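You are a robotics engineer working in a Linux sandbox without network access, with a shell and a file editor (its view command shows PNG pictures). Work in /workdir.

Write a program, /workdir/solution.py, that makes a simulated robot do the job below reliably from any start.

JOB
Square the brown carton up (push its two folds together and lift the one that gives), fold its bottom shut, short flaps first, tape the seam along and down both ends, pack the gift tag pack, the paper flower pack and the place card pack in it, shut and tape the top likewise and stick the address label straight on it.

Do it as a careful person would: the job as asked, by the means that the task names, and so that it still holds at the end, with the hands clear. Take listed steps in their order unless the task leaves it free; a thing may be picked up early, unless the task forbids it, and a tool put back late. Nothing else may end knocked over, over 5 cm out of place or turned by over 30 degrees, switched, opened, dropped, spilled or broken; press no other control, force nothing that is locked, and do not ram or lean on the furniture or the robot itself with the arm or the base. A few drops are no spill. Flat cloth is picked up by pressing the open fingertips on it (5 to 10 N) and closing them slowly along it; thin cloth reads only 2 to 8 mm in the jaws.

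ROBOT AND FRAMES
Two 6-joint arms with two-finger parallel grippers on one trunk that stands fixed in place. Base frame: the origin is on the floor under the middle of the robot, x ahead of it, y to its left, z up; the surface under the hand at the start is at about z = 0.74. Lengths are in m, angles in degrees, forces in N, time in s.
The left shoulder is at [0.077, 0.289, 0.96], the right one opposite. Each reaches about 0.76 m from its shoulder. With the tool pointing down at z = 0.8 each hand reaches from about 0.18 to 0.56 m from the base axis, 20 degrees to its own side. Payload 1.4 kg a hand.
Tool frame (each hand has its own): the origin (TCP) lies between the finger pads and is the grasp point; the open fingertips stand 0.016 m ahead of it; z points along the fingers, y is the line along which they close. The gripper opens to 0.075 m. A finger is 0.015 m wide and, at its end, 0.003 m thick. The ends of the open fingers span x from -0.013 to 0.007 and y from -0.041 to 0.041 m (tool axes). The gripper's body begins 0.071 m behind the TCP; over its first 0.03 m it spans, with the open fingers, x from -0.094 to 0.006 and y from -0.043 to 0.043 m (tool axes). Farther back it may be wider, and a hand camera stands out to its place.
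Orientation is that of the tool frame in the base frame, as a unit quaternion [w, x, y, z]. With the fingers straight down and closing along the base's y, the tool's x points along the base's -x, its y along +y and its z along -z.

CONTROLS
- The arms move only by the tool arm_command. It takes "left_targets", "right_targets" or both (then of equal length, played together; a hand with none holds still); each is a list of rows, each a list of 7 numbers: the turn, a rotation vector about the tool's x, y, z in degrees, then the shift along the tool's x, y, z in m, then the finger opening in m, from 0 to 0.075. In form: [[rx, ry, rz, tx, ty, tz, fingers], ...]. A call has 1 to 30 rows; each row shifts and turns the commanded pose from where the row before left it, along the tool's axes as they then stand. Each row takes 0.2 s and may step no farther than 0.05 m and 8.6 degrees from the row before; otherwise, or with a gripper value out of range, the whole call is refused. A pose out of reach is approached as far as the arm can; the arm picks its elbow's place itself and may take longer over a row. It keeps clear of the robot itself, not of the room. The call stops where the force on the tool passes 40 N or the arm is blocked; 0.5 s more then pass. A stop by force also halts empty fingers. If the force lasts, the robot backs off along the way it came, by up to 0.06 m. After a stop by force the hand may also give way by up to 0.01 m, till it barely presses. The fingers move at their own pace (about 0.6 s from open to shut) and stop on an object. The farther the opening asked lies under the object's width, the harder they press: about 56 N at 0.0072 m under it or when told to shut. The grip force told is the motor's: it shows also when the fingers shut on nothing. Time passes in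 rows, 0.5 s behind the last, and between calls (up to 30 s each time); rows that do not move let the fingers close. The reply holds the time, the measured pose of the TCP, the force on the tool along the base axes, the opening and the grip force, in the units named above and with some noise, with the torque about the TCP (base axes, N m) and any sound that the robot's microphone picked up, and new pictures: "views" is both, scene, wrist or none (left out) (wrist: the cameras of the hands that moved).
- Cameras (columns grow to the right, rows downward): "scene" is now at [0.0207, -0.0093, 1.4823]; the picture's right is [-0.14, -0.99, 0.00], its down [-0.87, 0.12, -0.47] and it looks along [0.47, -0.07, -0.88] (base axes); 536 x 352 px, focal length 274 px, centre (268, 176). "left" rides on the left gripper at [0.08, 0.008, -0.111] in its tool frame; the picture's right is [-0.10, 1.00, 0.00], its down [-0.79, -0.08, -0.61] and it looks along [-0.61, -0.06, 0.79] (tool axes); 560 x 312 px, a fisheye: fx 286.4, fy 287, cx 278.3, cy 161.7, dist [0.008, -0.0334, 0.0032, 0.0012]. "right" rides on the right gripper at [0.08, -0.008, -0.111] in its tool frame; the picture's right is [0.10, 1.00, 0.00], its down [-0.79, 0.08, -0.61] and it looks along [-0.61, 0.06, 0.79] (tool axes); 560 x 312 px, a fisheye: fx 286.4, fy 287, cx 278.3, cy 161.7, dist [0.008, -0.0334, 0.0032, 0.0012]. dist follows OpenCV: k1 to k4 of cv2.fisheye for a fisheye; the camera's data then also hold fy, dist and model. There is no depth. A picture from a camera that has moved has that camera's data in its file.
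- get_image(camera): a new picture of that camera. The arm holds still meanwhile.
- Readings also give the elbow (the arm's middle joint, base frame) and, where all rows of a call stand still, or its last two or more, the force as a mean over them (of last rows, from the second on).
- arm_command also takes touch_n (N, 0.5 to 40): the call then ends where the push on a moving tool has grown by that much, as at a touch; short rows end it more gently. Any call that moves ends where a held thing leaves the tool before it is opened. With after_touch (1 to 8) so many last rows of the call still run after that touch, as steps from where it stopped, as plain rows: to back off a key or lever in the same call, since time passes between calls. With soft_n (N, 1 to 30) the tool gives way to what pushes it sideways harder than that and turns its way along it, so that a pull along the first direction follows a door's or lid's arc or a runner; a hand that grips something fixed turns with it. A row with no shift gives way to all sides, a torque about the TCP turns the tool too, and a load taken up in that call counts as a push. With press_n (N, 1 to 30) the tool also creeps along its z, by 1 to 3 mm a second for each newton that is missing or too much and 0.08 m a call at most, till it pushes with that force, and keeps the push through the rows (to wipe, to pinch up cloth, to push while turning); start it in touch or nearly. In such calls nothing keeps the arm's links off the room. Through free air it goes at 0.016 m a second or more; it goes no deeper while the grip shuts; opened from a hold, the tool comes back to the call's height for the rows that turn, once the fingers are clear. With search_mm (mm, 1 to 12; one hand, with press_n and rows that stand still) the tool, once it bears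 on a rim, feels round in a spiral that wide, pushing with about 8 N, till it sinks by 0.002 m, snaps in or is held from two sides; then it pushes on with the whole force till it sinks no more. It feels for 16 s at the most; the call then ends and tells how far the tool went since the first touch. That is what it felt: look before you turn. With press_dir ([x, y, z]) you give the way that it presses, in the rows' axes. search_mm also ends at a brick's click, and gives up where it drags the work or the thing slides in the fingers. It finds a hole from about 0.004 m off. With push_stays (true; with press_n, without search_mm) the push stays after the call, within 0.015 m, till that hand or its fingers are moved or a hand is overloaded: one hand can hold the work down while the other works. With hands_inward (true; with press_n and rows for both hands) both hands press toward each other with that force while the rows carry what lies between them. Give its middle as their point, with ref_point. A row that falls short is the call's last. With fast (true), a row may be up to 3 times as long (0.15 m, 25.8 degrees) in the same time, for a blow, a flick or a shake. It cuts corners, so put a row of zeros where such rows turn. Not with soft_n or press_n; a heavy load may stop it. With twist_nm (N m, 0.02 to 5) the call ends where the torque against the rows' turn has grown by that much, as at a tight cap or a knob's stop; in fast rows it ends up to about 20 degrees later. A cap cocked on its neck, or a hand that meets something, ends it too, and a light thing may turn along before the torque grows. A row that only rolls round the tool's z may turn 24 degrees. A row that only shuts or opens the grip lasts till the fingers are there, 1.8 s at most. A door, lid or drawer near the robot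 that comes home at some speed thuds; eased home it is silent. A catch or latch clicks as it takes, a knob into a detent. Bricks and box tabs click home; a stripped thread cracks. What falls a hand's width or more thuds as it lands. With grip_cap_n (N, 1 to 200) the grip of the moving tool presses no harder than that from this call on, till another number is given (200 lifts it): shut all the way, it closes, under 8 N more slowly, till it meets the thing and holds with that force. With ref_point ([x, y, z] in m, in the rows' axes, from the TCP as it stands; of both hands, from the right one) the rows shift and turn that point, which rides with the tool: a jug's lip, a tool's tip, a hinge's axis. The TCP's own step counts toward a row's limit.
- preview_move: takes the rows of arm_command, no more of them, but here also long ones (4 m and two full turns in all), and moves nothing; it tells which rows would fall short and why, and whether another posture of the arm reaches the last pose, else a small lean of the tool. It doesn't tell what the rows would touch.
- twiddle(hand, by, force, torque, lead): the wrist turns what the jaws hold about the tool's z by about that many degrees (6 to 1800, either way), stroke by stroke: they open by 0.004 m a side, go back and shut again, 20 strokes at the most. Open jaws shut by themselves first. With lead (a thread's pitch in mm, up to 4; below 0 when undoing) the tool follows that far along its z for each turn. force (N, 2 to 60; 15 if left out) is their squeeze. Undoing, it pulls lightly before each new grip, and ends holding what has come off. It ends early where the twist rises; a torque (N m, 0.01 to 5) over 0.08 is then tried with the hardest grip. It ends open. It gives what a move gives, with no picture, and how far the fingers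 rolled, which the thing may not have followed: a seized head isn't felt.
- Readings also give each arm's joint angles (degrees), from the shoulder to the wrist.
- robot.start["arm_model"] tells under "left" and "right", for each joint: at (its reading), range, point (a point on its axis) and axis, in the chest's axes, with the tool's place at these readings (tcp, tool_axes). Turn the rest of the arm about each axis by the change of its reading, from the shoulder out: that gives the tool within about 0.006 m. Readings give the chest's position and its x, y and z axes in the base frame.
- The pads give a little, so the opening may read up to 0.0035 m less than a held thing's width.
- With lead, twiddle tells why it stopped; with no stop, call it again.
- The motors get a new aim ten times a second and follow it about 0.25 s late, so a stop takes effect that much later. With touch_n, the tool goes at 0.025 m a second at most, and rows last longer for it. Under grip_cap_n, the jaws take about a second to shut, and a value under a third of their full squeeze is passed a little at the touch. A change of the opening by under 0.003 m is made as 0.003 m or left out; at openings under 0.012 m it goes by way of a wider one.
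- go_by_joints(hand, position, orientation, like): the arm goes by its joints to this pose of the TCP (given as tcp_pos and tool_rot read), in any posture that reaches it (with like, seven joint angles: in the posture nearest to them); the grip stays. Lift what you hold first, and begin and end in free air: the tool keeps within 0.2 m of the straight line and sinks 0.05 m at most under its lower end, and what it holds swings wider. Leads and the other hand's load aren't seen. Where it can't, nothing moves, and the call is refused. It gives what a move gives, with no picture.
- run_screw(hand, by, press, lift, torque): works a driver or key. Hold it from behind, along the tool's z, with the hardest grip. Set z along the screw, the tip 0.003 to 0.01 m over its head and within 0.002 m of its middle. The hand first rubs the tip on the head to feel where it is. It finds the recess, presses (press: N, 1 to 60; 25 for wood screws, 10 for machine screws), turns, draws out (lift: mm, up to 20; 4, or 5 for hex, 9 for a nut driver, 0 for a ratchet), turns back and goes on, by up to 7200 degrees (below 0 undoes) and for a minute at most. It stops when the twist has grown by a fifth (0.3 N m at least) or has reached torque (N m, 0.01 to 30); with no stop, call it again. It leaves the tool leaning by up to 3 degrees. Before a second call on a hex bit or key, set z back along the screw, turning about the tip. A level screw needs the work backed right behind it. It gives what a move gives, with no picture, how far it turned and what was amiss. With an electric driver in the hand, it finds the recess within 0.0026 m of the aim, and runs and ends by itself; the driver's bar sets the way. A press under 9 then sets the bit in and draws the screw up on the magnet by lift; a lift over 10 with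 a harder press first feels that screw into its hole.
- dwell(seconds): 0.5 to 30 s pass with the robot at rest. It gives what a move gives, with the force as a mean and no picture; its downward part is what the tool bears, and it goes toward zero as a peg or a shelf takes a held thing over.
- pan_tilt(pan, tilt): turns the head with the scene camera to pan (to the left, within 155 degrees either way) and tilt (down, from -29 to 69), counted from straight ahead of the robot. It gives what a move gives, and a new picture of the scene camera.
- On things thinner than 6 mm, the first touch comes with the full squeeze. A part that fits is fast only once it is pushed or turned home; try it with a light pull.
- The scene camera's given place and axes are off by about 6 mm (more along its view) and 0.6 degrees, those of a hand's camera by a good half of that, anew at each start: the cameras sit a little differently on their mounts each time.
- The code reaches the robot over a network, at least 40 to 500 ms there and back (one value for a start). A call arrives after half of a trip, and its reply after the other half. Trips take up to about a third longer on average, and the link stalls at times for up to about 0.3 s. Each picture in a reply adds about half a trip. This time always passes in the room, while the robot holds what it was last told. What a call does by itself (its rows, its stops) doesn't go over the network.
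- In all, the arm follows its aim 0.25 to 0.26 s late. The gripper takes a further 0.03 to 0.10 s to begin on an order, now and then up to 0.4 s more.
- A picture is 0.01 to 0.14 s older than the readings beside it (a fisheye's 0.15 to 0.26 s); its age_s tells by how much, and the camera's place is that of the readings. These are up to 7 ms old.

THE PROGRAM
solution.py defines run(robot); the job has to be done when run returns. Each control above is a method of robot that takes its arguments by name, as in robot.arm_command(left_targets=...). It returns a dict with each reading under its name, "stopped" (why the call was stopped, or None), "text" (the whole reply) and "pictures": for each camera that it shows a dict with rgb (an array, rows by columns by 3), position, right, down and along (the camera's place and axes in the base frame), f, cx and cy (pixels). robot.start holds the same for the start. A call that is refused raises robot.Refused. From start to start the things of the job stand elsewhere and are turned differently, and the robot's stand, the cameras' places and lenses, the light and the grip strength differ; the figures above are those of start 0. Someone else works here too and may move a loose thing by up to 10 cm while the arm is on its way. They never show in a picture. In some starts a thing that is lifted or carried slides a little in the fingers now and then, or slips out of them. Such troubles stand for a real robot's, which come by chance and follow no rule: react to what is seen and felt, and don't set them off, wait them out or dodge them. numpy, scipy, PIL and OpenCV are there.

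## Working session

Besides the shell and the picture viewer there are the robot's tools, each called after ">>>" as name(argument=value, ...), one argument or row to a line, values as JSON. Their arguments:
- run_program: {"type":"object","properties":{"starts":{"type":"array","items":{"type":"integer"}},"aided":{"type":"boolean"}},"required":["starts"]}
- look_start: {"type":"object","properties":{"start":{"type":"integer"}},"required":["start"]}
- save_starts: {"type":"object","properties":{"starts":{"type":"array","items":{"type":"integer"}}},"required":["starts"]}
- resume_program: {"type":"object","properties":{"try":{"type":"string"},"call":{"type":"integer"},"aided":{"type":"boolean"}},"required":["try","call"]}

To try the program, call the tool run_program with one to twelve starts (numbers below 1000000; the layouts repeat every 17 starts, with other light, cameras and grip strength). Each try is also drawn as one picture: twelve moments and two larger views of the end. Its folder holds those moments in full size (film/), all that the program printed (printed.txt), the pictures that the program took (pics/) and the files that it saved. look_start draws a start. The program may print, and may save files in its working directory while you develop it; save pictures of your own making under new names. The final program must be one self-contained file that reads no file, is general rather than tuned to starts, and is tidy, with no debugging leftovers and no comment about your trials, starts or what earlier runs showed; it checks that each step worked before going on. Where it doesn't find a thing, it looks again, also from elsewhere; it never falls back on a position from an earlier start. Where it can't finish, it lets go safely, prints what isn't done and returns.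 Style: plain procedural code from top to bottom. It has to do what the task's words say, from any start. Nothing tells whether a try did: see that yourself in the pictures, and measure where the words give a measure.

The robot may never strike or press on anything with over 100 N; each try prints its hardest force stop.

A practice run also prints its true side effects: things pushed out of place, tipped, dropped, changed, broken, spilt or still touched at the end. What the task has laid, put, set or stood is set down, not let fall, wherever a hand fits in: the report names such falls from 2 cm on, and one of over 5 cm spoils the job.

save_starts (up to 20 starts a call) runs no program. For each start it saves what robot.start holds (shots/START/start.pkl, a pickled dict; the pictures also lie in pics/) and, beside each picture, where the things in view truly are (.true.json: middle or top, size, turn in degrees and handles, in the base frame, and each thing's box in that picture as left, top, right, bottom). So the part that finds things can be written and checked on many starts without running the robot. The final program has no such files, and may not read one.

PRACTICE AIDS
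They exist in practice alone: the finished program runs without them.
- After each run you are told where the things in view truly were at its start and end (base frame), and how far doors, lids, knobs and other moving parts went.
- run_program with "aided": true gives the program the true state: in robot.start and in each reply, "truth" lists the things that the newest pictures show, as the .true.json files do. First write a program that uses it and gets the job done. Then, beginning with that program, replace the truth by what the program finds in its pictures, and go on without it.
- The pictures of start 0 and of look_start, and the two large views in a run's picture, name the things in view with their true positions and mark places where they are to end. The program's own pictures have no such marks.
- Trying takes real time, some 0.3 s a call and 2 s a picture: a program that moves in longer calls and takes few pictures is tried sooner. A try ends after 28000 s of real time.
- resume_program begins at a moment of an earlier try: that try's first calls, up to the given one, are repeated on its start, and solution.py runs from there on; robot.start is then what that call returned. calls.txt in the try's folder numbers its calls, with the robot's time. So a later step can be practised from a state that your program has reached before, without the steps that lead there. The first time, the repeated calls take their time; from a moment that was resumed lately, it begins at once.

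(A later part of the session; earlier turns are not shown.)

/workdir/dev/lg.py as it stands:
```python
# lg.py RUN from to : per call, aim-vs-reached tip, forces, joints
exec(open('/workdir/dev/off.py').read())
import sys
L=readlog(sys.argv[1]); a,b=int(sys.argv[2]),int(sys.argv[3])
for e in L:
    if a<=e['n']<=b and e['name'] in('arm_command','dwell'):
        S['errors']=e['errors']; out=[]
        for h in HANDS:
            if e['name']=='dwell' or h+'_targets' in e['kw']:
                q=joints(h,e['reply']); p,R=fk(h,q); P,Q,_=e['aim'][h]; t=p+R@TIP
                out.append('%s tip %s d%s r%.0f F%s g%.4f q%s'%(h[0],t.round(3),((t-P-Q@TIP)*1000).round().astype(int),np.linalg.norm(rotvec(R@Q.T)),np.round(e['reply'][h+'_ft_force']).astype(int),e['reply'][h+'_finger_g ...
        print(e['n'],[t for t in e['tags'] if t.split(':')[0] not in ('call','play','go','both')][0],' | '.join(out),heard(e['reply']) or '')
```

>>> run_program(
  starts=[0,3,9,10],
  aided=true,
)

```text
start 0: the program ran to its end; ended at 254 s after 129 calls; force stops 0; side effects: none; picture: runs/070_start0/film.png
truly, at the start (base frame, m): brown carton middle [0.417, -0.15, 0.742], turned -90.0 degrees; gift tag pack middle [0.37, 0.026, 0.752], turned 28.0 degrees; brown carton inside top [0.377, -0.15, 0.818], turned -90.0 degrees; paper flower pack middle [0.328, 0.137, 0.757], turned -158.0 degrees; place card pack middle [0.443, 0.137, 0.755], turned -147.0 degrees; address label middle [0.544, 0.1, 0.815], turned -90.0 degrees; brown carton front bottom flap middle [0.333, -0.15, 0.742], turned to 0.0 degrees (shut 90.0, open 0.0); brown carton left bottom flap middle [0.337, -0.115, 0.748], turned to 0.0 degrees (shut 90.0, open 0.0); brown carton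 back bottom flap middle [0.333, -0.3, 0.751], turned to 0.0 degrees (shut 90.0, open 0.0); brown carton left wall middle [0.417, -0.115, 0.748], turned to 2.0 degrees (shut 90.0, open 0.0); brown carton back wall middle [0.417, -0.3, 0.751], turned to 178.0 degrees (shut 90.0, open 0.0); brown carton front top flap middle [0.501, -0.15, 0.742], turned to 0.0 degrees (shut 90.0, open 0.0); brown carton left top flap middle [0.497, -0.115, 0.748], turned to 0.0 degrees (shut 90.0, open 0.0); brown carton back top flap middle [0.501, -0.3, 0.751], turned to 0.0 degrees (shut 90.0, open 0.0); label feeder middle [0.577, 0.1, 0.777], turned -90.0 degrees; blue tape gun middle [0.457, -0.515, 0.769], turned 0.0 degrees
truly, at the end (base frame, m): brown carton middle [0.354, -0.169, 0.861], turned -88.0 degrees; gift tag pack middle [0.37, 0.026, 0.752], turned 28.0 degrees; paper flower pack middle [0.328, 0.137, 0.757], turned -158.0 degrees; place card pack middle [0.443, 0.137, 0.755], turned -147.0 degrees; address label middle [0.544, 0.1, 0.815], turned -90.0 degrees; brown carton left bottom flap middle [0.427, -0.095, 0.903], turned to 90.4 degrees (shut 90.0, open 0.0); brown carton front bottom flap middle [0.384, -0.168, 0.931], turned to 51.8 degrees (shut 90.0, open 0.0); brown carton right bottom flap middle [0.434, -0.242, 0.903], turned to 90.9 degrees (shut 90.0, open 0.0); brown carton left wall middle [0.427, -0.057, 0.861], turned to 88.3 degrees (shut 90.0, open 0.0); brown carton right wall middle [0.434, -0.28, 0.861], turned to 88.3 degrees (shut 90.0, open 0.0); brown carton back bottom flap middle [0.477, -0.169, 0.93], turned to 52.8 degrees (shut 90.0, open 0.0); brown carton back wall middle [0.507, -0.168, 0.861], turned to 91.7 degrees (shut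 90.0, open 0.0); brown carton left top flap middle [0.427, -0.057, 0.782], turned to -0.0 degrees (shut 90.0, open 0.0); brown carton right top flap middle [0.434, -0.28, 0.782], turned to 0.0 degrees (shut 90.0, open 0.0); brown carton front top flap middle [0.354, -0.169, 0.778], turned to -0.4 degrees (shut 90.0, open 0.0); label feeder middle [0.577, 0.1, 0.777], turned -90.0 degrees
truly, parts that move: brown carton front bottom flap turns from 90 (shut) to 0 (open) degrees: 0 at the start, -24.7 to 89 on the way, 51.8 at the end; brown carton left bottom flap turns from 90 (shut) to 0 (open) degrees: 0 at the start, 0 to 151.3 on the way, 90.4 at the end; brown carton back bottom flap turns from 90 (shut) to 0 (open) degrees: 0 at the start, -28.1 to 90.4 on the way, 52.8 at the end; brown carton left wall turns from 90 (shut) to 0 (open) degrees: 2 at the start, 2 to 135 on the way, 88.3 at the end; brown carton back wall turns from 90 (shut) to 0 (open) degrees: 178 at the start, 45 to 178 on the way, 91.7 at the end; brown carton front top flap turns from 90 (shut) to 0 (open) degrees: 0 at the start, -2 to 2.8 on the way, -0.4 at the end; brown carton left top flap turns from 90 (shut) to 0 (open) degrees: 0 at the start, 0 to 0 on the way, -0 at the end; brown carton back top flap turns from 90 (shut) to 0 (open) degrees: 0 at the start, 0 to 1.8 on the way, 1.4 at the end
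#44 gun err [ 4 -1] -0.0 (0.67, np.float64(0.3)) [ 0.602 -0.566 -0.039]
#61 ease False wall 2.0
#63 flat c err [-3 -2] 0.4 (0.88, np.float64(0.75)) [ 0.414 -0.25  -1.59 ]
#74 ease True wall 8.0
#88 t166 square err [ 2 -2] -0.9 sh 2.6/2.3 fl [ 1  0  0 -1  1  0  0  0] | bB0 fB0 lB-0 rB0 bT0 fT0 lT-0 rT0 (0.6, np.float64(0.63)) [ 0.424 -0.2   -2.879]
#101 t192 stand_up err [3 0] -1.1 sh 1.5/1.4 fl [6 0 3 0 0 0 0 0] | bB1 fB0 lB-0 rB0 bT1 fT1 lT-0 rT0 (0.69, np.float64(0.58)) [ 0.427 -0.171 -2.142]
#109 t208 run err [3 0] -1.2 sh 1.0/1.4 fl [ -8 -11   6   1   0  -1  -1   0] | bB-10 fB-10 lB-0 rB0 bT2 fT-0 lT-0 rT0 (0.67, np.float64(0.56)) [ 0.427 -0.171 -2.154]
deep True
#119 t230 run err [3 0] -0.7 sh 1.2/0.9 fl [ -6 -11  88  88   0  -1   0   0] | bB-10 fB-10 lB90 rB91 bT1 fT0 lT-0 rT0 (0.67, np.float64(0.49)) [ 0.427 -0.172 -1.676]
shut True
#129 t254 run err [ 0 -5] 0.4 sh -1.8/-1.7 fl [52 55 88 87  0  0 -1  0] | bB53 fB52 lB90 rB91 bT1 fT-0 lT-0 rT0 (0.69, np.float64(0.62)) [ 0.429 -0.172  2.355]

start 3: the program ran to its end; ended at 282 s after 125 calls; force stops 0; side effects: none; picture: runs/070_start3/film.png
truly, at the start (base frame, m): brown carton middle [0.323, -0.203, 0.742], turned -59.0 degrees; gift tag pack middle [0.259, 0.058, 0.752], turned -83.0 degrees; brown carton inside top [0.289, -0.223, 0.818], turned -59.0 degrees; paper flower pack middle [0.283, 0.206, 0.757], turned 104.0 degrees; place card pack middle [0.387, 0.127, 0.755], turned -81.0 degrees; address label middle [0.498, 0.131, 0.815], turned -94.0 degrees; brown carton left wall middle [0.305, -0.173, 0.748], turned to 2.0 degrees (shut 90.0, open 0.0); brown carton left bottom flap middle [0.236, -0.213, 0.748], turned to 0.0 degrees (shut 90.0, open 0.0); brown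 carton front bottom flap middle [0.251, -0.246, 0.742], turned to 0.0 degrees (shut 90.0, open 0.0); brown carton left top flap middle [0.374, -0.132, 0.748], turned to 0.0 degrees (shut 90.0, open 0.0); brown carton back wall middle [0.399, -0.332, 0.751], turned to 178.0 degrees (shut 90.0, open 0.0); brown carton front top flap middle [0.395, -0.16, 0.742], turned to 0.0 degrees (shut 90.0, open 0.0); brown carton back bottom flap middle [0.327, -0.375, 0.751], turned to 0.0 degrees (shut 90.0, open 0.0); brown carton back top flap middle [0.471, -0.289, 0.751], turned to 0.0 degrees (shut 90.0, open 0.0); label feeder middle [0.531, 0.129, 0.777], turned -94.0 degrees; blue tape gun middle [0.49, -0.538, 0.769], turned 11.0 degrees
truly, at the end (base frame, m): brown carton middle [0.343, -0.163, 0.861], turned -90.0 degrees; gift tag pack middle [0.259, 0.058, 0.752], turned -83.0 degrees; paper flower pack middle [0.283, 0.206, 0.757], turned 104.0 degrees; place card pack middle [0.387, 0.127, 0.755], turned -81.0 degrees; address label middle [0.498, 0.131, 0.815], turned -94.0 degrees; brown carton left bottom flap middle [0.418, -0.091, 0.903], turned to 90.4 degrees (shut 90.0, open 0.0); brown carton right bottom flap middle [0.421, -0.238, 0.902], turned to 91.9 degrees (shut 90.0, open 0.0); brown carton front bottom flap middle [0.373, -0.163, 0.93], turned to 52.8 degrees (shut 90.0, open 0.0); brown carton left wall middle [0.419, -0.053, 0.861], turned to 88.5 degrees (shut 90.0, open 0.0); brown carton right wall middle [0.421, -0.277, 0.861], turned to 88.5 degrees (shut 90.0, open 0.0); brown carton back bottom flap middle [0.466, -0.166, 0.93], turned to 52.9 degrees (shut 90.0, open 0.0); brown carton back wall middle [0.497, -0.166, 0.861],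 turned to 91.5 degrees (shut 90.0, open 0.0); brown carton left top flap middle [0.419, -0.053, 0.782], turned to -0.0 degrees (shut 90.0, open 0.0); brown carton right top flap middle [0.421, -0.277, 0.782], turned to 0.0 degrees (shut 90.0, open 0.0); brown carton front top flap middle [0.343, -0.163, 0.778], turned to -0.4 degrees (shut 90.0, open 0.0); label feeder middle [0.531, 0.129, 0.777], turned -94.0 degrees
truly, parts that move: brown carton left wall turns from 90 (shut) to 0 (open) degrees: 2 at the start, 2 to 135 on the way, 88.5 at the end; brown carton left bottom flap turns from 90 (shut) to 0 (open) degrees: 0 at the start, 0 to 150.8 on the way, 90.4 at the end; brown carton front bottom flap turns from 90 (shut) to 0 (open) degrees: 0 at the start, -23.1 to 90.4 on the way, 52.8 at the end; brown carton left top flap turns from 90 (shut) to 0 (open) degrees: 0 at the start, 0 to 0 on the way, -0 at the end; brown carton back wall turns from 90 (shut) to 0 (open) degrees: 178 at the start, 45 to 178 on the way, 91.5 at the end; brown carton front top flap turns from 90 (shut) to 0 (open) degrees: 0 at the start, -1.8 to 0.8 on the way, -0.4 at the end; brown carton back bottom flap turns from 90 (shut) to 0 (open) degrees: 0 at the start, -29.7 to 90.4 on the way, 52.9 at the end; brown carton back top flap turns from 90 (shut) to 0 (open) degrees: 0 at the start, 0 to 2.3 on the way, 2 at the end
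#44 gun err [ 3 -4] -1.1 (0.65, np.float64(0.37)) [ 0.641 -0.564  9.931]
#59 flat c err [3 1] 0.0 (0.9, np.float64(0.9)) [ 0.393 -0.267  4.029]
#70 ease True wall 8.3
#84 t180 square err [1 1] 0.3 sh 2.0/2.4 fl [1 1 0 0 2 0 1 0] | bB0 fB0 lB-0 rB0 bT0 fT0 lT-0 rT0 (0.63, np.float64(0.66)) [ 0.392 -0.22   2.316]
#97 t210 stand_up err [4 3] -0.9 sh 1.4/0.5 fl [ 6  0  0 -1  0  1  1  0] | bB2 fB0 lB-0 rB0 bT0 fT1 lT-0 rT0 (0.72, np.float64(0.62)) [ 0.418 -0.165 -1.897]
#105 t228 run err [3 3] -1.4 sh -0.1/0.5 fl [ -9 -12   1  -1   0   1   1   0] | bB-13 fB-9 lB-0 rB0 bT1 fT1 lT-0 rT0 (0.72, np.float64(0.52)) [ 0.418 -0.166 -2.446]
deep True
#115 t253 run err [4 4] -0.9 sh 0.9/0.3 fl [ -9 -11  88  88   0   1   1   0] | bB-13 fB-9 lB90 rB92 bT1 fT1 lT-0 rT0 (0.74, np.float64(0.53)) [ 0.417 -0.163 -1.895]
shut True
#125 t280 run err [ 2 -1] 0.0 sh -0.3/-1.5 fl [52 54 88 88  0  2  1  0] | bB53 fB53 lB90 rB92 bT2 fT-0 lT-0 rT0 (0.73, np.float64(0.58)) [ 0.42  -0.164  0.024]

start 9: the program ran to its end; ended at 249 s after 125 calls; force stops 0; side effects: none; picture: runs/070_start9/film.png
truly, at the start (base frame, m): brown carton middle [0.499, -0.193, 0.742], turned -118.0 degrees; gift tag pack middle [0.366, -0.004, 0.752], turned -171.0 degrees; brown carton inside top [0.464, -0.175, 0.818], turned -118.0 degrees; paper flower pack middle [0.404, 0.136, 0.757], turned -117.0 degrees; place card pack middle [0.512, 0.03, 0.755], turned -94.0 degrees; address label middle [0.621, 0.046, 0.815], turned -59.0 degrees; brown carton back bottom flap middle [0.355, -0.287, 0.751], turned to 0.0 degrees (shut 90.0, open 0.0); brown carton front bottom flap middle [0.425, -0.154, 0.742], turned to 0.0 degrees (shut 90.0, open 0.0); brown carton right bottom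 flap middle [0.342, -0.32, 0.744], turned to -0.0 degrees (shut 90.0, open 0.0); brown carton left bottom flap middle [0.445, -0.125, 0.748], turned to 0.0 degrees (shut 90.0, open 0.0); brown carton back wall middle [0.429, -0.326, 0.751], turned to 178.0 degrees (shut 90.0, open 0.0); brown carton left wall middle [0.515, -0.162, 0.748], turned to 2.0 degrees (shut 90.0, open 0.0); brown carton back top flap middle [0.503, -0.365, 0.751], turned to 0.0 degrees (shut 90.0, open 0.0); brown carton front top flap middle [0.573, -0.232, 0.742], turned to 0.0 degrees (shut 90.0, open 0.0); brown carton left top flap middle [0.586, -0.199, 0.748], turned to 0.0 degrees (shut 90.0, open 0.0)
truly, at the end (base frame, m): brown carton middle [0.349, -0.172, 0.861], turned -91.0 degrees; gift tag pack middle [0.366, -0.004, 0.752], turned -171.0 degrees; paper flower pack middle [0.404, 0.136, 0.757], turned -117.0 degrees; place card pack middle [0.512, 0.03, 0.755], turned -94.0 degrees; address label middle [0.621, 0.046, 0.815], turned -59.0 degrees; brown carton left bottom flap middle [0.427, -0.1, 0.903], turned to 90.4 degrees (shut 90.0, open 0.0); brown carton right bottom flap middle [0.425, -0.247, 0.903], turned to 90.2 degrees (shut 90.0, open 0.0); brown carton front bottom flap middle [0.379, -0.173, 0.93], turned to 52.8 degrees (shut 90.0, open 0.0); brown carton left wall middle [0.427, -0.061, 0.861], turned to 89.8 degrees (shut 90.0, open 0.0); brown carton right wall middle [0.425, -0.285, 0.861], turned to 89.8 degrees (shut 90.0, open 0.0); brown carton back bottom flap middle [0.472, -0.174, 0.93], turned to 52.8 degrees (shut 90.0, open 0.0); brown carton back wall middle [0.503, -0.174, 0.861], turned to 90.2 degrees (shut 90.0, open 0.0); brown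 carton left top flap middle [0.427, -0.061, 0.782], turned to -0.0 degrees (shut 90.0, open 0.0); brown carton right top flap middle [0.424, -0.285, 0.782], turned to -0.0 degrees (shut 90.0, open 0.0); brown carton front top flap middle [0.349, -0.172, 0.778], turned to -0.6 degrees (shut 90.0, open 0.0); blue tape gun middle [0.407, -0.619, 0.769], turned 30.0 degrees
truly, parts that move: brown carton back bottom flap turns from 90 (shut) to 0 (open) degrees: 0 at the start, -30.9 to 90.3 on the way, 52.8 at the end; brown carton front bottom flap turns from 90 (shut) to 0 (open) degrees: 0 at the start, -21.2 to 90.3 on the way, 52.8 at the end; brown carton right bottom flap turns from 90 (shut) to 0 (open) degrees: -0 at the start, -0 to 151.1 on the way, 90.2 at the end; brown carton left bottom flap turns from 90 (shut) to 0 (open) degrees: 0 at the start, 0 to 151.4 on the way, 90.4 at the end; brown carton back wall turns from 90 (shut) to 0 (open) degrees: 178 at the start, 45 to 178 on the way, 90.2 at the end; brown carton left wall turns from 90 (shut) to 0 (open) degrees: 2 at the start, 2 to 135 on the way, 89.8 at the end; brown carton back top flap turns from 90 (shut) to 0 (open) degrees: 0 at the start, 0 to 3.2 on the way, 1.9 at the end; brown carton front top flap turns from 90 (shut) to 0 (open) degrees: 0 at the start, -2.2 to 2.8 on the way, -0.6 at the end
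#44 gun err [10  8] 1.0 (0.69, np.float64(0.19)) [ 0.715 -0.581 20.999]
#59 flat c err [5 1] 0.1 (0.89, np.float64(0.77)) [ 0.45  -0.258 -2.886]
#70 ease True wall 8.6
#84 t158 square err [ 4 -2] -0.6 sh 1.5/2.3 fl [1 0 0 0 1 0 1 1] | bB0 fB0 lB-0 rB-0 bT0 fT0 lT-0 rT-0 (0.57, np.float64(0.56)) [ 0.453 -0.208 -4.554]
#97 t186 stand_up err [2 2] 0.2 sh -1.2/0.6 fl [0 0 0 2 0 5 0 0] | bB1 fB0 lB-0 rB-0 bT1 fT1 lT-0 rT-0 (0.67, np.float64(0.49)) [ 0.424 -0.173 -0.757]
#105 t201 run err [1 2] -0.5 sh -1.9/0.6 fl [-14 -12   0   2   0   4   0   0] | bB-14 fB-8 lB-0 rB-0 bT1 fT1 lT-0 rT-0 (0.67, np.float64(0.48)) [ 0.425 -0.173 -1.513]
deep True
#115 t222 run err [2 2] 0.2 sh -3.4/0.4 fl [-15 -12  88  88   0   3   0   0] | bB-14 fB-8 lB90 rB90 bT1 fT1 lT-0 rT-0 (0.64, np.float64(0.44)) [ 0.426 -0.173 -0.818]
shut True
#125 t248 run err [4 0] 0.8 sh -2.3/-0.2 fl [52 52 88 88  0  2  0  0] | bB53 fB53 lB90 rB90 bT2 fT-1 lT-0 rT-0 (0.69, np.float64(0.53)) [ 0.428 -0.173 -0.175]

start 10: the program ran to its end; ended at 155 s after 92 calls; force stops 0; side effects: none; picture: runs/070_start10/film.png
truly, at the start (base frame, m): brown carton middle [0.458, -0.274, 0.742], turned -79.0 degrees; gift tag pack middle [0.345, -0.056, 0.752], turned -29.0 degrees; brown carton inside top [0.419, -0.282, 0.818], turned -79.0 degrees; paper flower pack middle [0.305, 0.096, 0.757], turned 27.0 degrees; place card pack middle [0.433, 0.087, 0.755], turned -105.0 degrees; address label middle [0.572, 0.095, 0.815], turned -84.0 degrees; brown carton left bottom flap middle [0.373, -0.255, 0.748], turned to 0.0 degrees (shut 90.0, open 0.0); brown carton front bottom flap middle [0.375, -0.29, 0.742], turned to 0.0 degrees (shut 90.0, open 0.0); brown carton left wall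 middle [0.451, -0.24, 0.748], turned to 2.0 degrees (shut 90.0, open 0.0); brown carton back bottom flap middle [0.404, -0.437, 0.751], turned to 0.0 degrees (shut 90.0, open 0.0); brown carton back wall middle [0.486, -0.421, 0.751], turned to 178.0 degrees (shut 90.0, open 0.0); brown carton left top flap middle [0.529, -0.224, 0.748], turned to 0.0 degrees (shut 90.0, open 0.0); brown carton front top flap middle [0.54, -0.258, 0.742], turned to 0.0 degrees (shut 90.0, open 0.0); brown carton back top flap middle [0.569, -0.405, 0.751], turned to 0.0 degrees (shut 90.0, open 0.0)
truly, at the end (base frame, m): brown carton middle [0.445, -0.306, 0.742], turned -87.0 degrees; gift tag pack middle [0.345, -0.056, 0.752], turned -29.0 degrees; brown carton inside top [0.405, -0.307, 0.818], turned -87.0 degrees; paper flower pack middle [0.305, 0.096, 0.757], turned 27.0 degrees; place card pack middle [0.433, 0.087, 0.755], turned -105.0 degrees; address label middle [0.572, 0.095, 0.815], turned -84.0 degrees; brown carton back bottom flap middle [0.361, -0.303, 0.895], turned to 0.1 degrees (shut 90.0, open 0.0); brown carton left bottom flap middle [0.36, -0.195, 0.819], turned to -0.1 degrees (shut 90.0, open 0.0); brown carton right bottom flap middle [0.37, -0.418, 0.819], turned to 0.0 degrees (shut 90.0, open 0.0); brown carton back wall middle [0.445, -0.299, 0.895], turned to 87.7 degrees (shut 90.0, open 0.0); brown carton left wall middle [0.439, -0.191, 0.819], turned to 92.3 degrees (shut 90.0, open 0.0); brown carton right wall middle [0.45, -0.414, 0.819], turned to 92.3 degrees (shut 90.0, open 0.0); brown carton front bottom flap middle [0.361, -0.31, 0.742], turned to 0.0 degrees (shut 90.0, open 0.0); brown carton back top flap middle [0.528, -0.295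, 0.895], turned to 0.1 degrees (shut 90.0, open 0.0); brown carton left top flap middle [0.519, -0.187, 0.819], turned to -0.1 degrees (shut 90.0, open 0.0); brown carton right top flap middle [0.53, -0.41, 0.819], turned to 0.0 degrees (shut 90.0, open 0.0)
truly, parts that move: brown carton left bottom flap turns from 90 (shut) to 0 (open) degrees: 0 at the start, -0.1 to 0 on the way, -0.1 at the end; brown carton front bottom flap turns from 90 (shut) to 0 (open) degrees: 0 at the start, 0 to 0.1 on the way, 0 at the end; brown carton left wall turns from 90 (shut) to 0 (open) degrees: 2 at the start, 2 to 135 on the way, 92.3 at the end; brown carton back bottom flap turns from 90 (shut) to 0 (open) degrees: 0 at the start, 0 to 0.1 on the way, 0.1 at the end; brown carton back wall turns from 90 (shut) to 0 (open) degrees: 178 at the start, 45 to 178 on the way, 87.7 at the end; brown carton left top flap turns from 90 (shut) to 0 (open) degrees: 0 at the start, -0.1 to 0 on the way, -0.1 at the end; brown carton front top flap turns from 90 (shut) to 0 (open) degrees: 0 at the start, 0 to 0.7 on the way, 0.5 at the end; brown carton back top flap turns from 90 (shut) to 0 (open) degrees: 0 at the start, 0 to 0.1 on the way, 0.1 at the end
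#44 gun err [5 2] -0.0 (0.7, np.float64(0.4)) [ 0.704 -0.602 14.964]
#59 flat c err [-2  2] 0.8 (0.86, np.float64(0.9)) [ 0.447 -0.345  5.766]
#70 ease True wall 8.4
#92 t155 square err [-114    5] -4.0 sh -1.4/2.3 fl [0 0 0 0 0 0 0 0] | bB0 fB0 lB-0 rB0 bT0 fT0 lT-0 rT0 (0.2, np.float64(0.16)) [ 0.331 -0.298 -1.042]
EXC Trouble('the carton does not look as it should') [('run', 1259), ('square', 1040), ('watch', 1225), ('watch', 882)]
```

```bash
cd /workdir; python3 dev/v.py 070_start10 3 0.75 -9 -8 -7; python3 dev/lg.py 070_start0 51 60 | cut -c1-200 | sed 's/ g0.0000 q\[[-0-9 ]*\]//g'
```

```text
/workdir/runs/070_start10 29 (1260, 264)
51 lay_gun:1190 r tip [ 0.362 -0.618  0.836] d[-2 -2 -2] r1 F[ 0  1 -1] g0.0599 q[40 78 58] 
52 travel:366 l tip [ 0.418 -0.021  0.785] d[ 262 -555 -199] r70 F[-4  2  1] | r tip [ 0.417 -0.431  0.788] d[ 54 185 -50] r47 F[0 0 1] 
54 ease_creases:983 l tip [ 0.417 -0.022  0.755] d[-1  1  0] r0 F[-1  0  2] | r tip [ 0.418 -0.433  0.757] d[-1 -1  2] r0 F[-2  2  1] 
55 ease_creases:984 l tip [ 0.417 -0.023  0.74 ] d[-2  0  4] r1 F[-4  6 12] | r tip [ 0.419 -0.433  0.74 ] d[-1 -1  4] r0 F[-3  1  6] 
56 ease_creases:987 l tip [ 0.417 -0.024  0.742] d[-1  7 -1] r2 F[-2  6  8] | r tip [ 0.42  -0.423  0.75 ] d[0 0 0] r0 F[ 2 -2 -2] 
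57 ease_creases:989 l tip [ 0.417 -0.027  0.741] d[-1 14 -2] r3 F[-6 16 18] | r tip [ 0.414 -0.4    0.752] d[-5 13  2] r3 F[ 0 -2 -1] 
58 ease_creases:993 l tip [ 0.422 -0.059  0.753] d[  3 -19  10] r5 F[-1  2  0] | r tip [ 0.413 -0.351  0.855] d[-6 18  3] r5 F[ 0 -2 -1] 
59 ease_creases:997 l tip [ 0.421 -0.054  0.75 ] d[  2 -14   7] r4 F[ 1 -2  0] | r tip [ 0.416 -0.4    0.766] d[-3 14  6] r4 F[ 2 -1  0] 
60 ease_creases:998 l tip [ 0.417 -0.021  0.786] d[-1  1 -4] r0 F[ 2 -1 -2] | r tip [ 0.419 -0.432  0.788] d[0 0 0] r0 F[ 2 -2 -2] 
```

View /workdir/pics/a.png

```text
The path /workdir/pics/a.png does not exist. Please provide a valid path.
```

View /workdir/pics/a.png

```text
The path /workdir/pics/a.png does not exist. Please provide a valid path.
```

```bash
cd /workdir; ls -la pics | head; python3 dev/v.py 070_start10 3 0.75 -9 -8 -7; ls -la pics/a.png
```

```text
total 6348
drwxr-xr-x 2 agent agent    4096 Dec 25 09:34 .
drwxr-xr-x 9 agent agent    4096 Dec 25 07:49 ..
-rw-r--r-- 1 agent agent  507563 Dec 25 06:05 b.png
-rw-r--r-- 1 agent agent 2447970 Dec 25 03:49 m1.png
-rw-r--r-- 1 agent agent 2211838 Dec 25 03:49 m2.png
-rw-r--r-- 1 agent agent 1321405 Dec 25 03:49 s0.png
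/workdir/runs/070_start10 29 (1260, 264)
-rw-r--r-- 1 agent agent 455207 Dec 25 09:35 pics/a.png
```

View /workdir/pics/a.png

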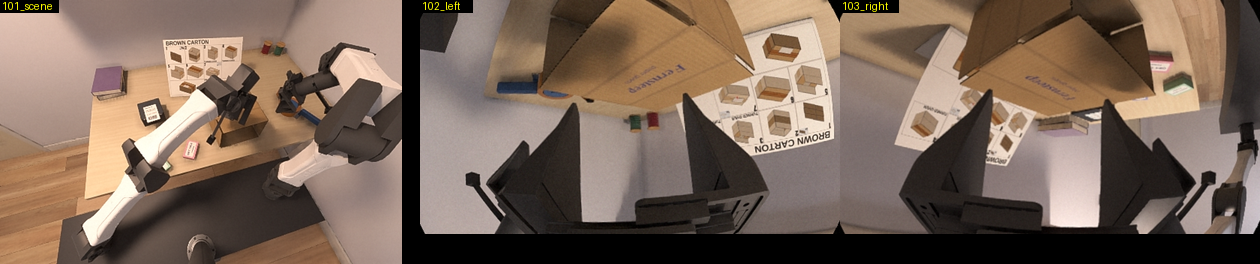

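```bash
cd /workdir; grep -n "^def " dev/job.py dev/mot.py | cut -c1-130; python3 - <<'E'
import re
s=open('/workdir/dev/job.py').read()
d={}
for m in re.finditer(r'^def (\w+)\(.*?(?=^\S|\Z)',s,re.S|re.M): d[m.group(1)]=m.group(0)
for n in ('seam_hand','hold_seam','strip','swing','half_turn','flip','aim'):
    print(d.get(n,n+' none'))
E
```

```text
dev/job.py:3:def tru(r=None):
dev/job.py:10:def report(tag=''):
dev/job.py:24:def park_gun():
dev/job.py:37:def square(over=138, shift=0.055):
dev/job.py:79:def clasp_pose(h, spin):
dev/job.py:86:def turn_over(c0, yaw0, c1, yaw1, way):
dev/job.py:112:def stand_up(c0, yaw0, c1, yaw1):
dev/job.py:139:def short_flaps(c, yaw, rim, over=130, wait=6):
dev/job.py:167:def long_flaps(c, yaw, rim, wait=10):
dev/job.py:191:def get_gun():
dev/job.py:201:def hold_seam(c, yaw, rim, w=0.06, f=12):
dev/job.py:209:def gun_true():
dev/job.py:216:def sync(h, p, R):
dev/job.py:222:def put_gun(o=PARK_O, G=PARK_G):
dev/job.py:229:def aim(az, tilt, roll):
dev/job.py:233:def spin(c0, c1, psi0, psi1, rim, loc, n):
dev/job.py:243:def box_true(rim):
dev/job.py:249:def take_gun(o=PARK_O, G=PARK_G):
dev/job.py:256:def swing(o0, G0, o1, G1, n=8):
dev/job.py:261:def settle(h, p, R, g=None):
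dev/job.py:267:def seam_hand(c, psi, rim, up, f, back=0.0):
dev/job.py:272:def hold_seam(c, psi, rim):
dev/job.py:277:def unhold(c, psi, rim):
dev/job.py:281:def take_gun(o=PARK_O, G=PARK_G):
dev/job.py:289:def put_gun(o0, G0, o=PARK_O, G=PARK_G):
dev/job.py:297:def strip(c, psi, rim, e=96, F=7):
dev/job.py:337:def half_turn(c1, rim):
dev/job.py:345:def flip(c0, psi0, c1, F=10):
dev/job.py:377:def resync(up=0.0):
dev/job.py:384:def quarter_turn(c0, psi0, c1, psi1, F=8):
dev/job.py:411:def flip(c0, psi0, c1, F=8, z0=0.805, dx=-0.015, g=0.0):
dev/job.py:443:def flip(c0, psi0, c1, F=8, z0=0.805, dx=-0.012):
dev/job.py:468:def short_flaps(c, yaw, rim, over=150, waits=(4,), r0=0.058):
dev/job.py:496:def spread(c, yaw, rim, wait=2):
dev/mot.py:7:def init(robot):
dev/mot.py:18:def pose(h):
dev/mot.py:23:def force(h):
dev/mot.py:27:def gap(h):
dev/mot.py:31:def go(left=None, right=None, step=0.035, turn=8.0, hold=0, tag='', **kw):
dev/mot.py:86:def shot(cam):
dev/mot.py:95:def log(kind, tag, cmd, r):
dev/mot.py:101:def tipat(p, R):
dev/mot.py:105:def push(h, tip, R, f, g=None):
dev/mot.py:109:def truth(r=None, only=''):
dev/mot.py:127:def look_pose(h, cam, target, off=20):
dev/mot.py:146:def jway(h, p, R, g=None, via=()):
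dev/mot.py:160:def gun_axes(u, e):
dev/mot.py:167:def gun_way(o, G, f=(0, 0, 0)):
dev/mot.py:172:def gun_read():
dev/mot.py:178:def heard(r):
def seam_hand(c, psi, rim, up, f, back=0.0):
    W = rot(Z, psi)
    return push('left', c + W @ Y * 0.07 + Z * (rim + up), W @ rot(X, -48) @ rot(Z, -90) @ DOWN, -Z * f - W @ Y * back, 0.052)



def hold_seam(c, psi, rim):
    go(left=jway('left', *seam_hand(c, psi, rim, 0.08, 0)), step=0.045, turn=8.5)
    go(left=[seam_hand(c, psi, rim, *w) for w in ((0.04, 2), (0.02, 8), (0.003, 13))], step=0.012)



def strip(c, psi, rim, e=96, F=7):
    W = rot(Z, psi); u = W @ Y; n = W @ X
    G = gun_axes(u, e)
    off = vec(0, 0, 0.012)
    def at(s, z): return c + u * s + Z * (rim + z) + off
    def do(*ws, step=0.01, back=0):
        r = go(right=[gun_way(at(s, z), G, f) for s, z, f in ws], left=[seam_hand(c, psi, rim, 0.003, 13, back)], step=step)
        o, _ = gun_read()
        print(ws[-1][:2], 'read s %.3f z %.3f v %.3f' % ((o - c) @ u, o[2] - rim, (o - c) @ n), force('right'), heard(r))
        return (o - c) @ u, o[2] - rim, (o - c) @ n
    N = np.zeros(3)
    go(right=swing(PARK_O + Z * 0.06, PARK_G, at(-0.22, 0.05), G), step=0.045)
    s, z0, v = do((0.0, 0.05, N), step=0.03)
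    off -= n * v
    shot('left')
    s, z, v = do((0.0, -0.008, N))
    off[2] = z - 0.0125 - (z0 - 0.05 - off[2])
    print('off', off)
    s, z, v = do((0.0, 0.0125, -Z * F), (0.025, 0.0125, -Z * F))
    off -= n * v
    shot('left')
    s, z, v = do((-0.05, 0.0125, -Z * F))
    off -= n * v
    s, z1, v = do((-0.11, 0.0125, -Z * F))
    shot('left')
    for k in range(4):
        s, z, v = do((-0.135 - 0.012 * k, 0.0125, -Z * F))
        if z < z1 - 0.012:
            break
    s, z, v = do((-0.14, -0.025, N), step=0.02)
    off -= n * v
    s, z, v = do((-0.1225, -0.025, u * 6), back=6)
    off -= n * v
    do((-0.1225, -0.06, u * 6 - Z), back=6)
    do((-0.1225, -0.01, u * 6 + Z), back=6)
    do((-0.1225, 0.02, u * 6 + Z), back=6)
    do((-0.12, 0.045, N), (-0.23, 0.05, N), step=0.03)
    return at(-0.23, 0.05), G



def swing(o0, G0, o1, G1, n=8):
    v = np.radians(rotvec(G0.T @ G1))
    return [gun_way(o0 + (o1 - o0) * k, G0 @ Rot.from_rotvec(v * k).as_matrix()) for k in np.linspace(0, 1, n + 1)[1:]]



def half_turn(c1, rim):
    c, psi = box_true(rim)
    spin(c, c1, psi, -102, rim, (-0.075, 0.075), (-1, 0))
    c, psi = box_true(rim)
    spin(c, c1, psi % 180, -5, rim, (0.055, 0.11), (0, 1))
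    return box_true(rim)



def flip(c0, psi0, c1, F=8, z0=0.805, dx=-0.012):
    RR = aim(60, 45, 0)

    def way(c, psi, z, th, out, f):
        B = rot(Z, psi) @ rot(Y, th - 20)
        u = B @ Y
        R = B @ rot(X, np.interp(th, [0, 75, 130], [30, 5, -15]) - 90) @ rot(Z, -90) @ DOWN
        return {'left': push('left', c + Z * z + u * (0.112 + out), R, -u * f + Z * 0.1 * f, 0.0),
                'right': push('right', c + Z * z - u * (0.112 + out), RR, u * f + Z * 0.1 * f, 0.0)}

    def run(ways, **kw):
        go(**{h: [w[h] for w in ways] for h in HANDS}, **kw)
    c0 = c0 + rot(Z, psi0) @ X * dx
    w = way(c0, psi0, 0.93, 0, 0.04, 0)
    go(**{h: jway(h, *w[h]) for h in HANDS}, turn=8.5, step=0.045)
    run([way(c0, psi0, z0, 0, 0.025, 0)], step=0.025)
    run([way(c0, psi0, z0, 0, 0.0, 1), way(c0, psi0, z0, 0, 0.0, F)], step=0.01)
    z1 = TABLE + 0.907 - z0
    for k, z, th in ((0.3, 0.845, 25), (0.6, 0.858, 55), (0.8, 0.87, 90), (0.9, 0.892, 125)):
        run([way(c0 + (c1 - c0) * k, psi0 * (1 - k), z, th, 0, F)], step=0.008, turn=6)
    run([way(c1, 0, z1 - 0.008, 130, 0, F)], step=0.008)
    run([way(c1, 0, z1, 130, 0, 0), way(c1, 0, z1, 130, 0.025, 0), way(c1, 0, 0.95, 100, 0.04, 0)], step=0.015)
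    report('free')



def aim(az, tilt, roll):
    return rot(Z, az) @ rot(Y, -tilt) @ rot(Z, roll - az) @ DOWN
```

```bash
cd /workdir; sed -n 233,242p dev/job.py; sed -n 281,296p dev/job.py; sed -n 384,410p dev/job.py; sed -n 160,177p dev/mot.py; cat dev/q4.py | head -60; cat dev/l1.py; sed -n 1,2p dev/job.py; grep -n "PARK_" dev/job.py | head -3
```

```text
def spin(c0, c1, psi0, psi1, rim, loc, n):
    R = {'left': aim(-45, 50, 0), 'right': aim(42, 34, 0)}

    def way(h, k, out=0.0, up=0.0):
        W = rot(Z, psi0 + (psi1 - psi0) * k)
        return tipat(c0 + (c1 - c0) * k + Z * (rim - 0.02 + up) + W @ (vec(*loc, 0) + vec(*n, 0) * (0.005 + out)) * SIDE[h], R[h]), R[h], 0.0
    go(**{h: jway(h, *way(h, 0, 0.015, 0.045)) for h in HANDS}, step=0.045, turn=8.5)
    go(**{h: [way(h, 0, 0.015), way(h, 0)] + [way(h, k) for k in np.linspace(0, 1, 10)[1:]] + [way(h, 1, 0.015), way(h, 1, 0.02, 0.06)] for h in HANDS}, step=0.02)


def take_gun(o=PARK_O, G=PARK_G):
    go(right=jway('right', o + G @ GP + Z * 0.10, G @ GR, 0.06), turn=8.5, step=0.045)
    go(right=(o + G @ GP + Z * 0.01, G @ GR), step=0.02)
    settle('right', o + G @ GP, G @ GR)
    go(right=(None, None, 0.0), hold=2)
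    go(right=gun_way(o + Z * 0.06, G), step=0.02)


def put_gun(o0, G0, o=PARK_O, G=PARK_G):
    go(right=swing(o0, G0, o + Z * 0.06, G), step=0.045)
    d = (o - gun_read()[0]) * (1, 1, 0)
    go(right=[gun_way(o + d + Z * 0.006, G), (o + d + G @ GP, G @ GR)], step=0.015)
    go(right=(None, None, 0.06), hold=2)
    go(right=(o + G @ GP + Z * 0.12, G @ GR))


def quarter_turn(c0, psi0, c1, psi1, F=8):
    CL = {'left': rot(X, -52) @ rot(Z, -88) @ DOWN, 'right': rot(X, 44) @ rot(Z, -66) @ DOWN}

    def way(c, psi, th, out, f):
        W = rot(Z, psi)
        return {h: push(h, c + W @ Y * SIDE[h] * (0.115 + out), W @ rot(Y, th - 73) @ CL[h], -W @ Y * SIDE[h] * f + Z * 0.06 * f, 0.0) for h in HANDS}

    def run(ways, **kw):
        go(**{h: [w[h] for w in ways] for h in HANDS}, **kw)
    top = max(c0[2], c1[2]) + 0.045
    run([way(c0 + Z * 0.03, psi0, 10, 0.03, 0), way(c0, psi0, 0, 0.025, 0)], step=0.025)
    run([way(c0, psi0, 0, 0.0, 1), way(c0, psi0, 0, 0.0, F)], step=0.01)
    ways = []
    for k in np.linspace(0, 1, 7):
        c = c0 + (c1 - c0) * k
        c[2] = np.interp(k, [0, 0.25, 0.6, 1], [c0[2] + 0.02, top, top, c1[2] + 0.02])
        ways.append(way(c, psi0 + (psi1 - psi0) * k, 90 * k, 0, F))
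    run(ways[:3], step=0.015, turn=6)
    if report('30')['brown carton']['tilt'] in (0, 1, 2, 88, 89, 90):
        run([way(c0 + Z * 0.045, psi0, 30, 0.03, 0)])
        return S['T']
    run(ways[3:], step=0.015, turn=6)
    report('turned')
    run([way(c1 - Z * 0.008, psi1, 90, 0, F), way(c1 - Z * 0.004, psi1, 90, 0, 0), way(c1, psi1, 90, 0.03, 0), way(c1 + Z * 0.04, psi1, 70, 0.035, 0)], step=0.012)
    return report('free')


def gun_axes(u, e):
    e = math.radians(e)
    gx = -(u * math.cos(e) + Z * math.sin(e))
    gy = -u * math.sin(e) + Z * math.cos(e)
    return np.column_stack([gx, gy, np.cross(gx, gy)])


def gun_way(o, G, f=(0, 0, 0)):
    o = np.asarray(o, float)
    return (*loaded('right', o + G @ GP, G @ GR, f, o, [0, 0, 4.0], o + G @ vec(-0.11, 0.04, 0)), 0.0)


def gun_read():
    p, R = pose('right')
    G = R @ GR.T
    return p - G @ GP, G




def spread_short(c, yaw, rim, wait=2):
    W = rot(Z, yaw)
    R = {h: W @ rot(X, -SIDE[h] * 45) @ rot(Z, -SIDE[h] * 90) @ DOWN for h in HANDS}

    def way(h, a, fu=0, fv=0, up=0.0):
        s, an = SIDE[h], math.radians(a)
        u = 0.076 * math.sin(an) - 0.025
        v = 0.076 * math.cos(an) - 0.02
        return push(h, vec(*c[:2], rim + v + up) + W @ Y * s * (0.112 + u), R[h], W @ vec(0, s * fu, -fv), 0.0)

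    def run(ways, **kw):
        go(**{h: [way(h, *w) for w in ways] for h in HANDS}, **kw)
    go(**{h: jway(h, *way(h, 0, up=0.05)) for h in HANDS}, step=0.04)
    run([(0, 0, 0, 0.005), (0, 1, 1), (10, 2, 3), (25, 2, 4), (45, 2, 4)], step=0.01)
    S['robot'].dwell(seconds=wait)
    report('45')
    run([(20,), (0,), (0, 0, 0, 0.05)], step=0.02)
    report('rest')


def grasp_for(h, p, yaw):
    best = None
    for k in (0, 180):
        for pitch in (0, -10, 10):
            R = rot(Z, yaw + k) @ rot(Y, pitch) @ DOWN
            m = min(ik(h, p + Z * dz, R)[1] for dz in (0, 0.07))
            sc = min(m, 12) - abs(pitch) * 0.3
            if best is None or sc > best[0]:
                best = (sc, m, R)
    return best[1:]


def pick(h, p, R, w):
    go(**{h: [(S['cmd'][h][0] * (1, 1, 0) + Z * 0.97, None)] + jway(h, p + Z * 0.16, R, 0.075) + [(p + Z * 0.04, R)]}, step=0.045, turn=8.5)
    settle(h, p + Z * 0.04, R)
    go(**{h: (S['cmd'][h][0] - Z * 0.04, None)}, step=0.02)
    go(**{h: (None, None, w - 0.007)}, hold=2)
    go(**{h: (p + Z * 0.06, R)}, step=0.03)


def packs_now():
    T = tru()
    print('   ', [(n[:5], t['centre'], t['yaw'], t['tilt']) for n, t in T.items() if 'pack' in n])


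def pack(name, c, psi, x, roll, turn, floor, stage):
    t = S['T'][name]
    L, w, hgt = t['size']
    top = TABLE + hgt
    p, yaw = vec(*t['centre'][:2], top - 0.002), t['yaw']
    m, R = grasp_for('right', p, yaw)
    print(name, m)
    if m < 5:
        m, R = grasp_for('left', p, yaw)
        print('ferry', m)
        pick('left', p, R, w)
        q = vec(*stage, p[2])
        Q = rot(Z, (0 - yaw + 90) % 180 - 90) @ R


def errs():
    out = []
    for n in PACKS:
        if n in TRUTH:
            out.append(np.r_[(WHERE[n][:2] - TRUTH[n]['centre'][:2]) * 1000, wrap(WHERE[n][2] - TRUTH[n]['yaw'], 180)].round().astype(int).tolist())
    t = TRUTH['address label']
    out.append(np.r_[((flat(WHERE['feeder']) - rot(Z, WHERE['feeder'][2]) @ X * 0.033)[:2] - t['centre'][:2]) * 1000, wrap(WHERE['feeder'][2] - t['yaw'] - 90)].round().astype(int).tolist())
    print('errs', out)


def lab(tag):
    call('get_image', camera='scene')
    t = TRUTH['address label']
    print(tag, t['centre'], t['yaw'], t['tilt'], 'gap', gap('left'), 'tcp', pose('left')[0].round(3), S['reply']['left_ft_force'], S['sounds'], TRUTH.get('label feeder', {}).get('centre'))


def run(robot):
    begin(robot)
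    get_ready()
    print(S['zero'], S['mount'], robot.n)
    errs()
    h = 'left'
    for n in list(PACKS) + ['feeder']:
        target = flat(WHERE[n], 0.77 if n != 'feeder' else 0.81)
        q = viewpoints(h, target, 0.2, 0.26, 35)
        pic = look_from(h, q[np.linalg.norm(q - true_joints(h), axis=1).argmin()])
        print(n, locate(n, [pic], WHERE[n], 0.05, (-10, 0, 10)), S['seen'])
    errs()
    W = rot(Z, WHERE['feeder'][2])
    edge = flat(WHERE['feeder'], 0.815) - W @ X * 0.083
    best = max((W @ rot(Y, 30) @ frame(X, s * Y) for s in (1, -1)), key=lambda R: leeway(ik(h, edge, R)))
    R = best
    print('leeway', leeway(ik(h, edge, R)), ik(h, edge, R).round())
    at = edge + W @ X * 0.015
    travel(grip=0.03, left=tip(at - R[:, 2] * 0.06, R))
    look(h)
    go(left=[tip(at, R)], step=0.015)
    look(h)
    fingers(h, 0.0)
    look(h); lab('pinched')
    go(left=[tip(at - W @ X * 0.02 + Z * 0.01, R)], step=0.01)
    look(h); lab('pulled 2')
    go(left=[tip(at - W @ X * 0.05 + Z * 0.04, R)], step=0.01)
    look(h); lab('pulled 5')
    go(left=[tip(at - W @ X * 0.05 + Z * 0.10, R)], step=0.02)
    look(h); lab('up')


20:PARK_G = rot(Z, 35)
21:PARK_O = vec(0.36, -0.58, 0.769) - PARK_G @ vec(-0.2, 0.033, 0)
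29:    p0, p1 = o + G @ hold, PARK_O + PARK_G @ hold
```

```bash
cd /workdir; cat runs/047_start0/printed.txt | cut -c1-140 | tail -42 | head -30; ls runs/047_start0/ runs/047_start0/pics | tr '\n' ' ' | cut -c1-700
```

```text
(0.025, 0.0125) read s 0.026 z 0.029 v 0.000 [ 0.4 -1.2  2.7] ['rip']
#119 pic left
     heard: rip
(-0.05, 0.0125) read s -0.037 z 0.025 v -0.006 [-1.2  1.5  1.1] ['rip']
     heard: rip
(-0.11, 0.0125) read s -0.095 z 0.023 v -0.004 [-3.   2.5  0.3] ['rip']
#122 pic left
     heard: rip
(-0.135, 0.0125) read s -0.120 z 0.022 v -0.005 [-2.   1.1  1.1] ['rip']
(-0.14700000000000002, 0.0125) read s -0.140 z 0.015 v -0.007 [-1.7  0.1 -4. ] []
(-0.159, 0.0125) read s -0.152 z 0.010 v -0.010 [-3.1  2.1 -6.3] []
(-0.14, -0.025) read s -0.143 z -0.008 v 0.007 [ 0.1 -0.7 -2. ] []
     heard: rip
(-0.1225, -0.025) read s -0.110 z -0.011 v -0.006 [ 3.8 -5.  -3.9] ['rip']
(-0.1225, -0.06) read s -0.110 z -0.046 v -0.002 [ 1.1 -3.8 -1.5] []
(-0.1225, -0.01) read s -0.110 z 0.007 v 0.001 [ 2.4 -4.5 -6.6] []
(-0.1225, 0.02) read s -0.080 z 0.037 v -0.009 [ 0.1 -1.  -5.9] []
     heard: snap
(-0.23, 0.05) read s -0.232 z 0.069 v 0.005 [-2.9  2.5 -6.4] ['snap']
look [ 0.3744 -0.371   0.9216] -6.497207989311406 0.879076151065725
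Traceback (most recent call last):
  File "solution.py", line 784, in run
    _run(p)
    ~~~~^^^
  File "solution.py", line 736, in run
    sync('right', p, R); shot('right'); shot('left'); report()
runs/047_start0/: calls.txt film film.png log.pkl pics printed.txt solution.py state.pkl  runs/047_start0/pics: 087_scene.json 087_scene.png 101_left.json 101_left.png 104_left.json 104_left.png 108_left.json 108_left.png 123_scene.json 123_scene.png 128_scene.json 128_scene.png 131_scene.json 131_scene.png 142_left.json 142_left.png 146_left.json 146_left.png 149_left.json 149_left.png 
```

```bash
cd /workdir; python3 dev/v.py 047_start0 3 0.75 l0 l1 l2 s1 l4 l5 >/dev/null; ls runs/047_start0/film
```

```text
00_0s.png
01_20s.png
02_41s.png
03_64s.png
04_83s.png
05_105s.png
06_139s.png
07_161s.png
08_192s.png
09_207s.png
10_241s.png
11_271s.png
```

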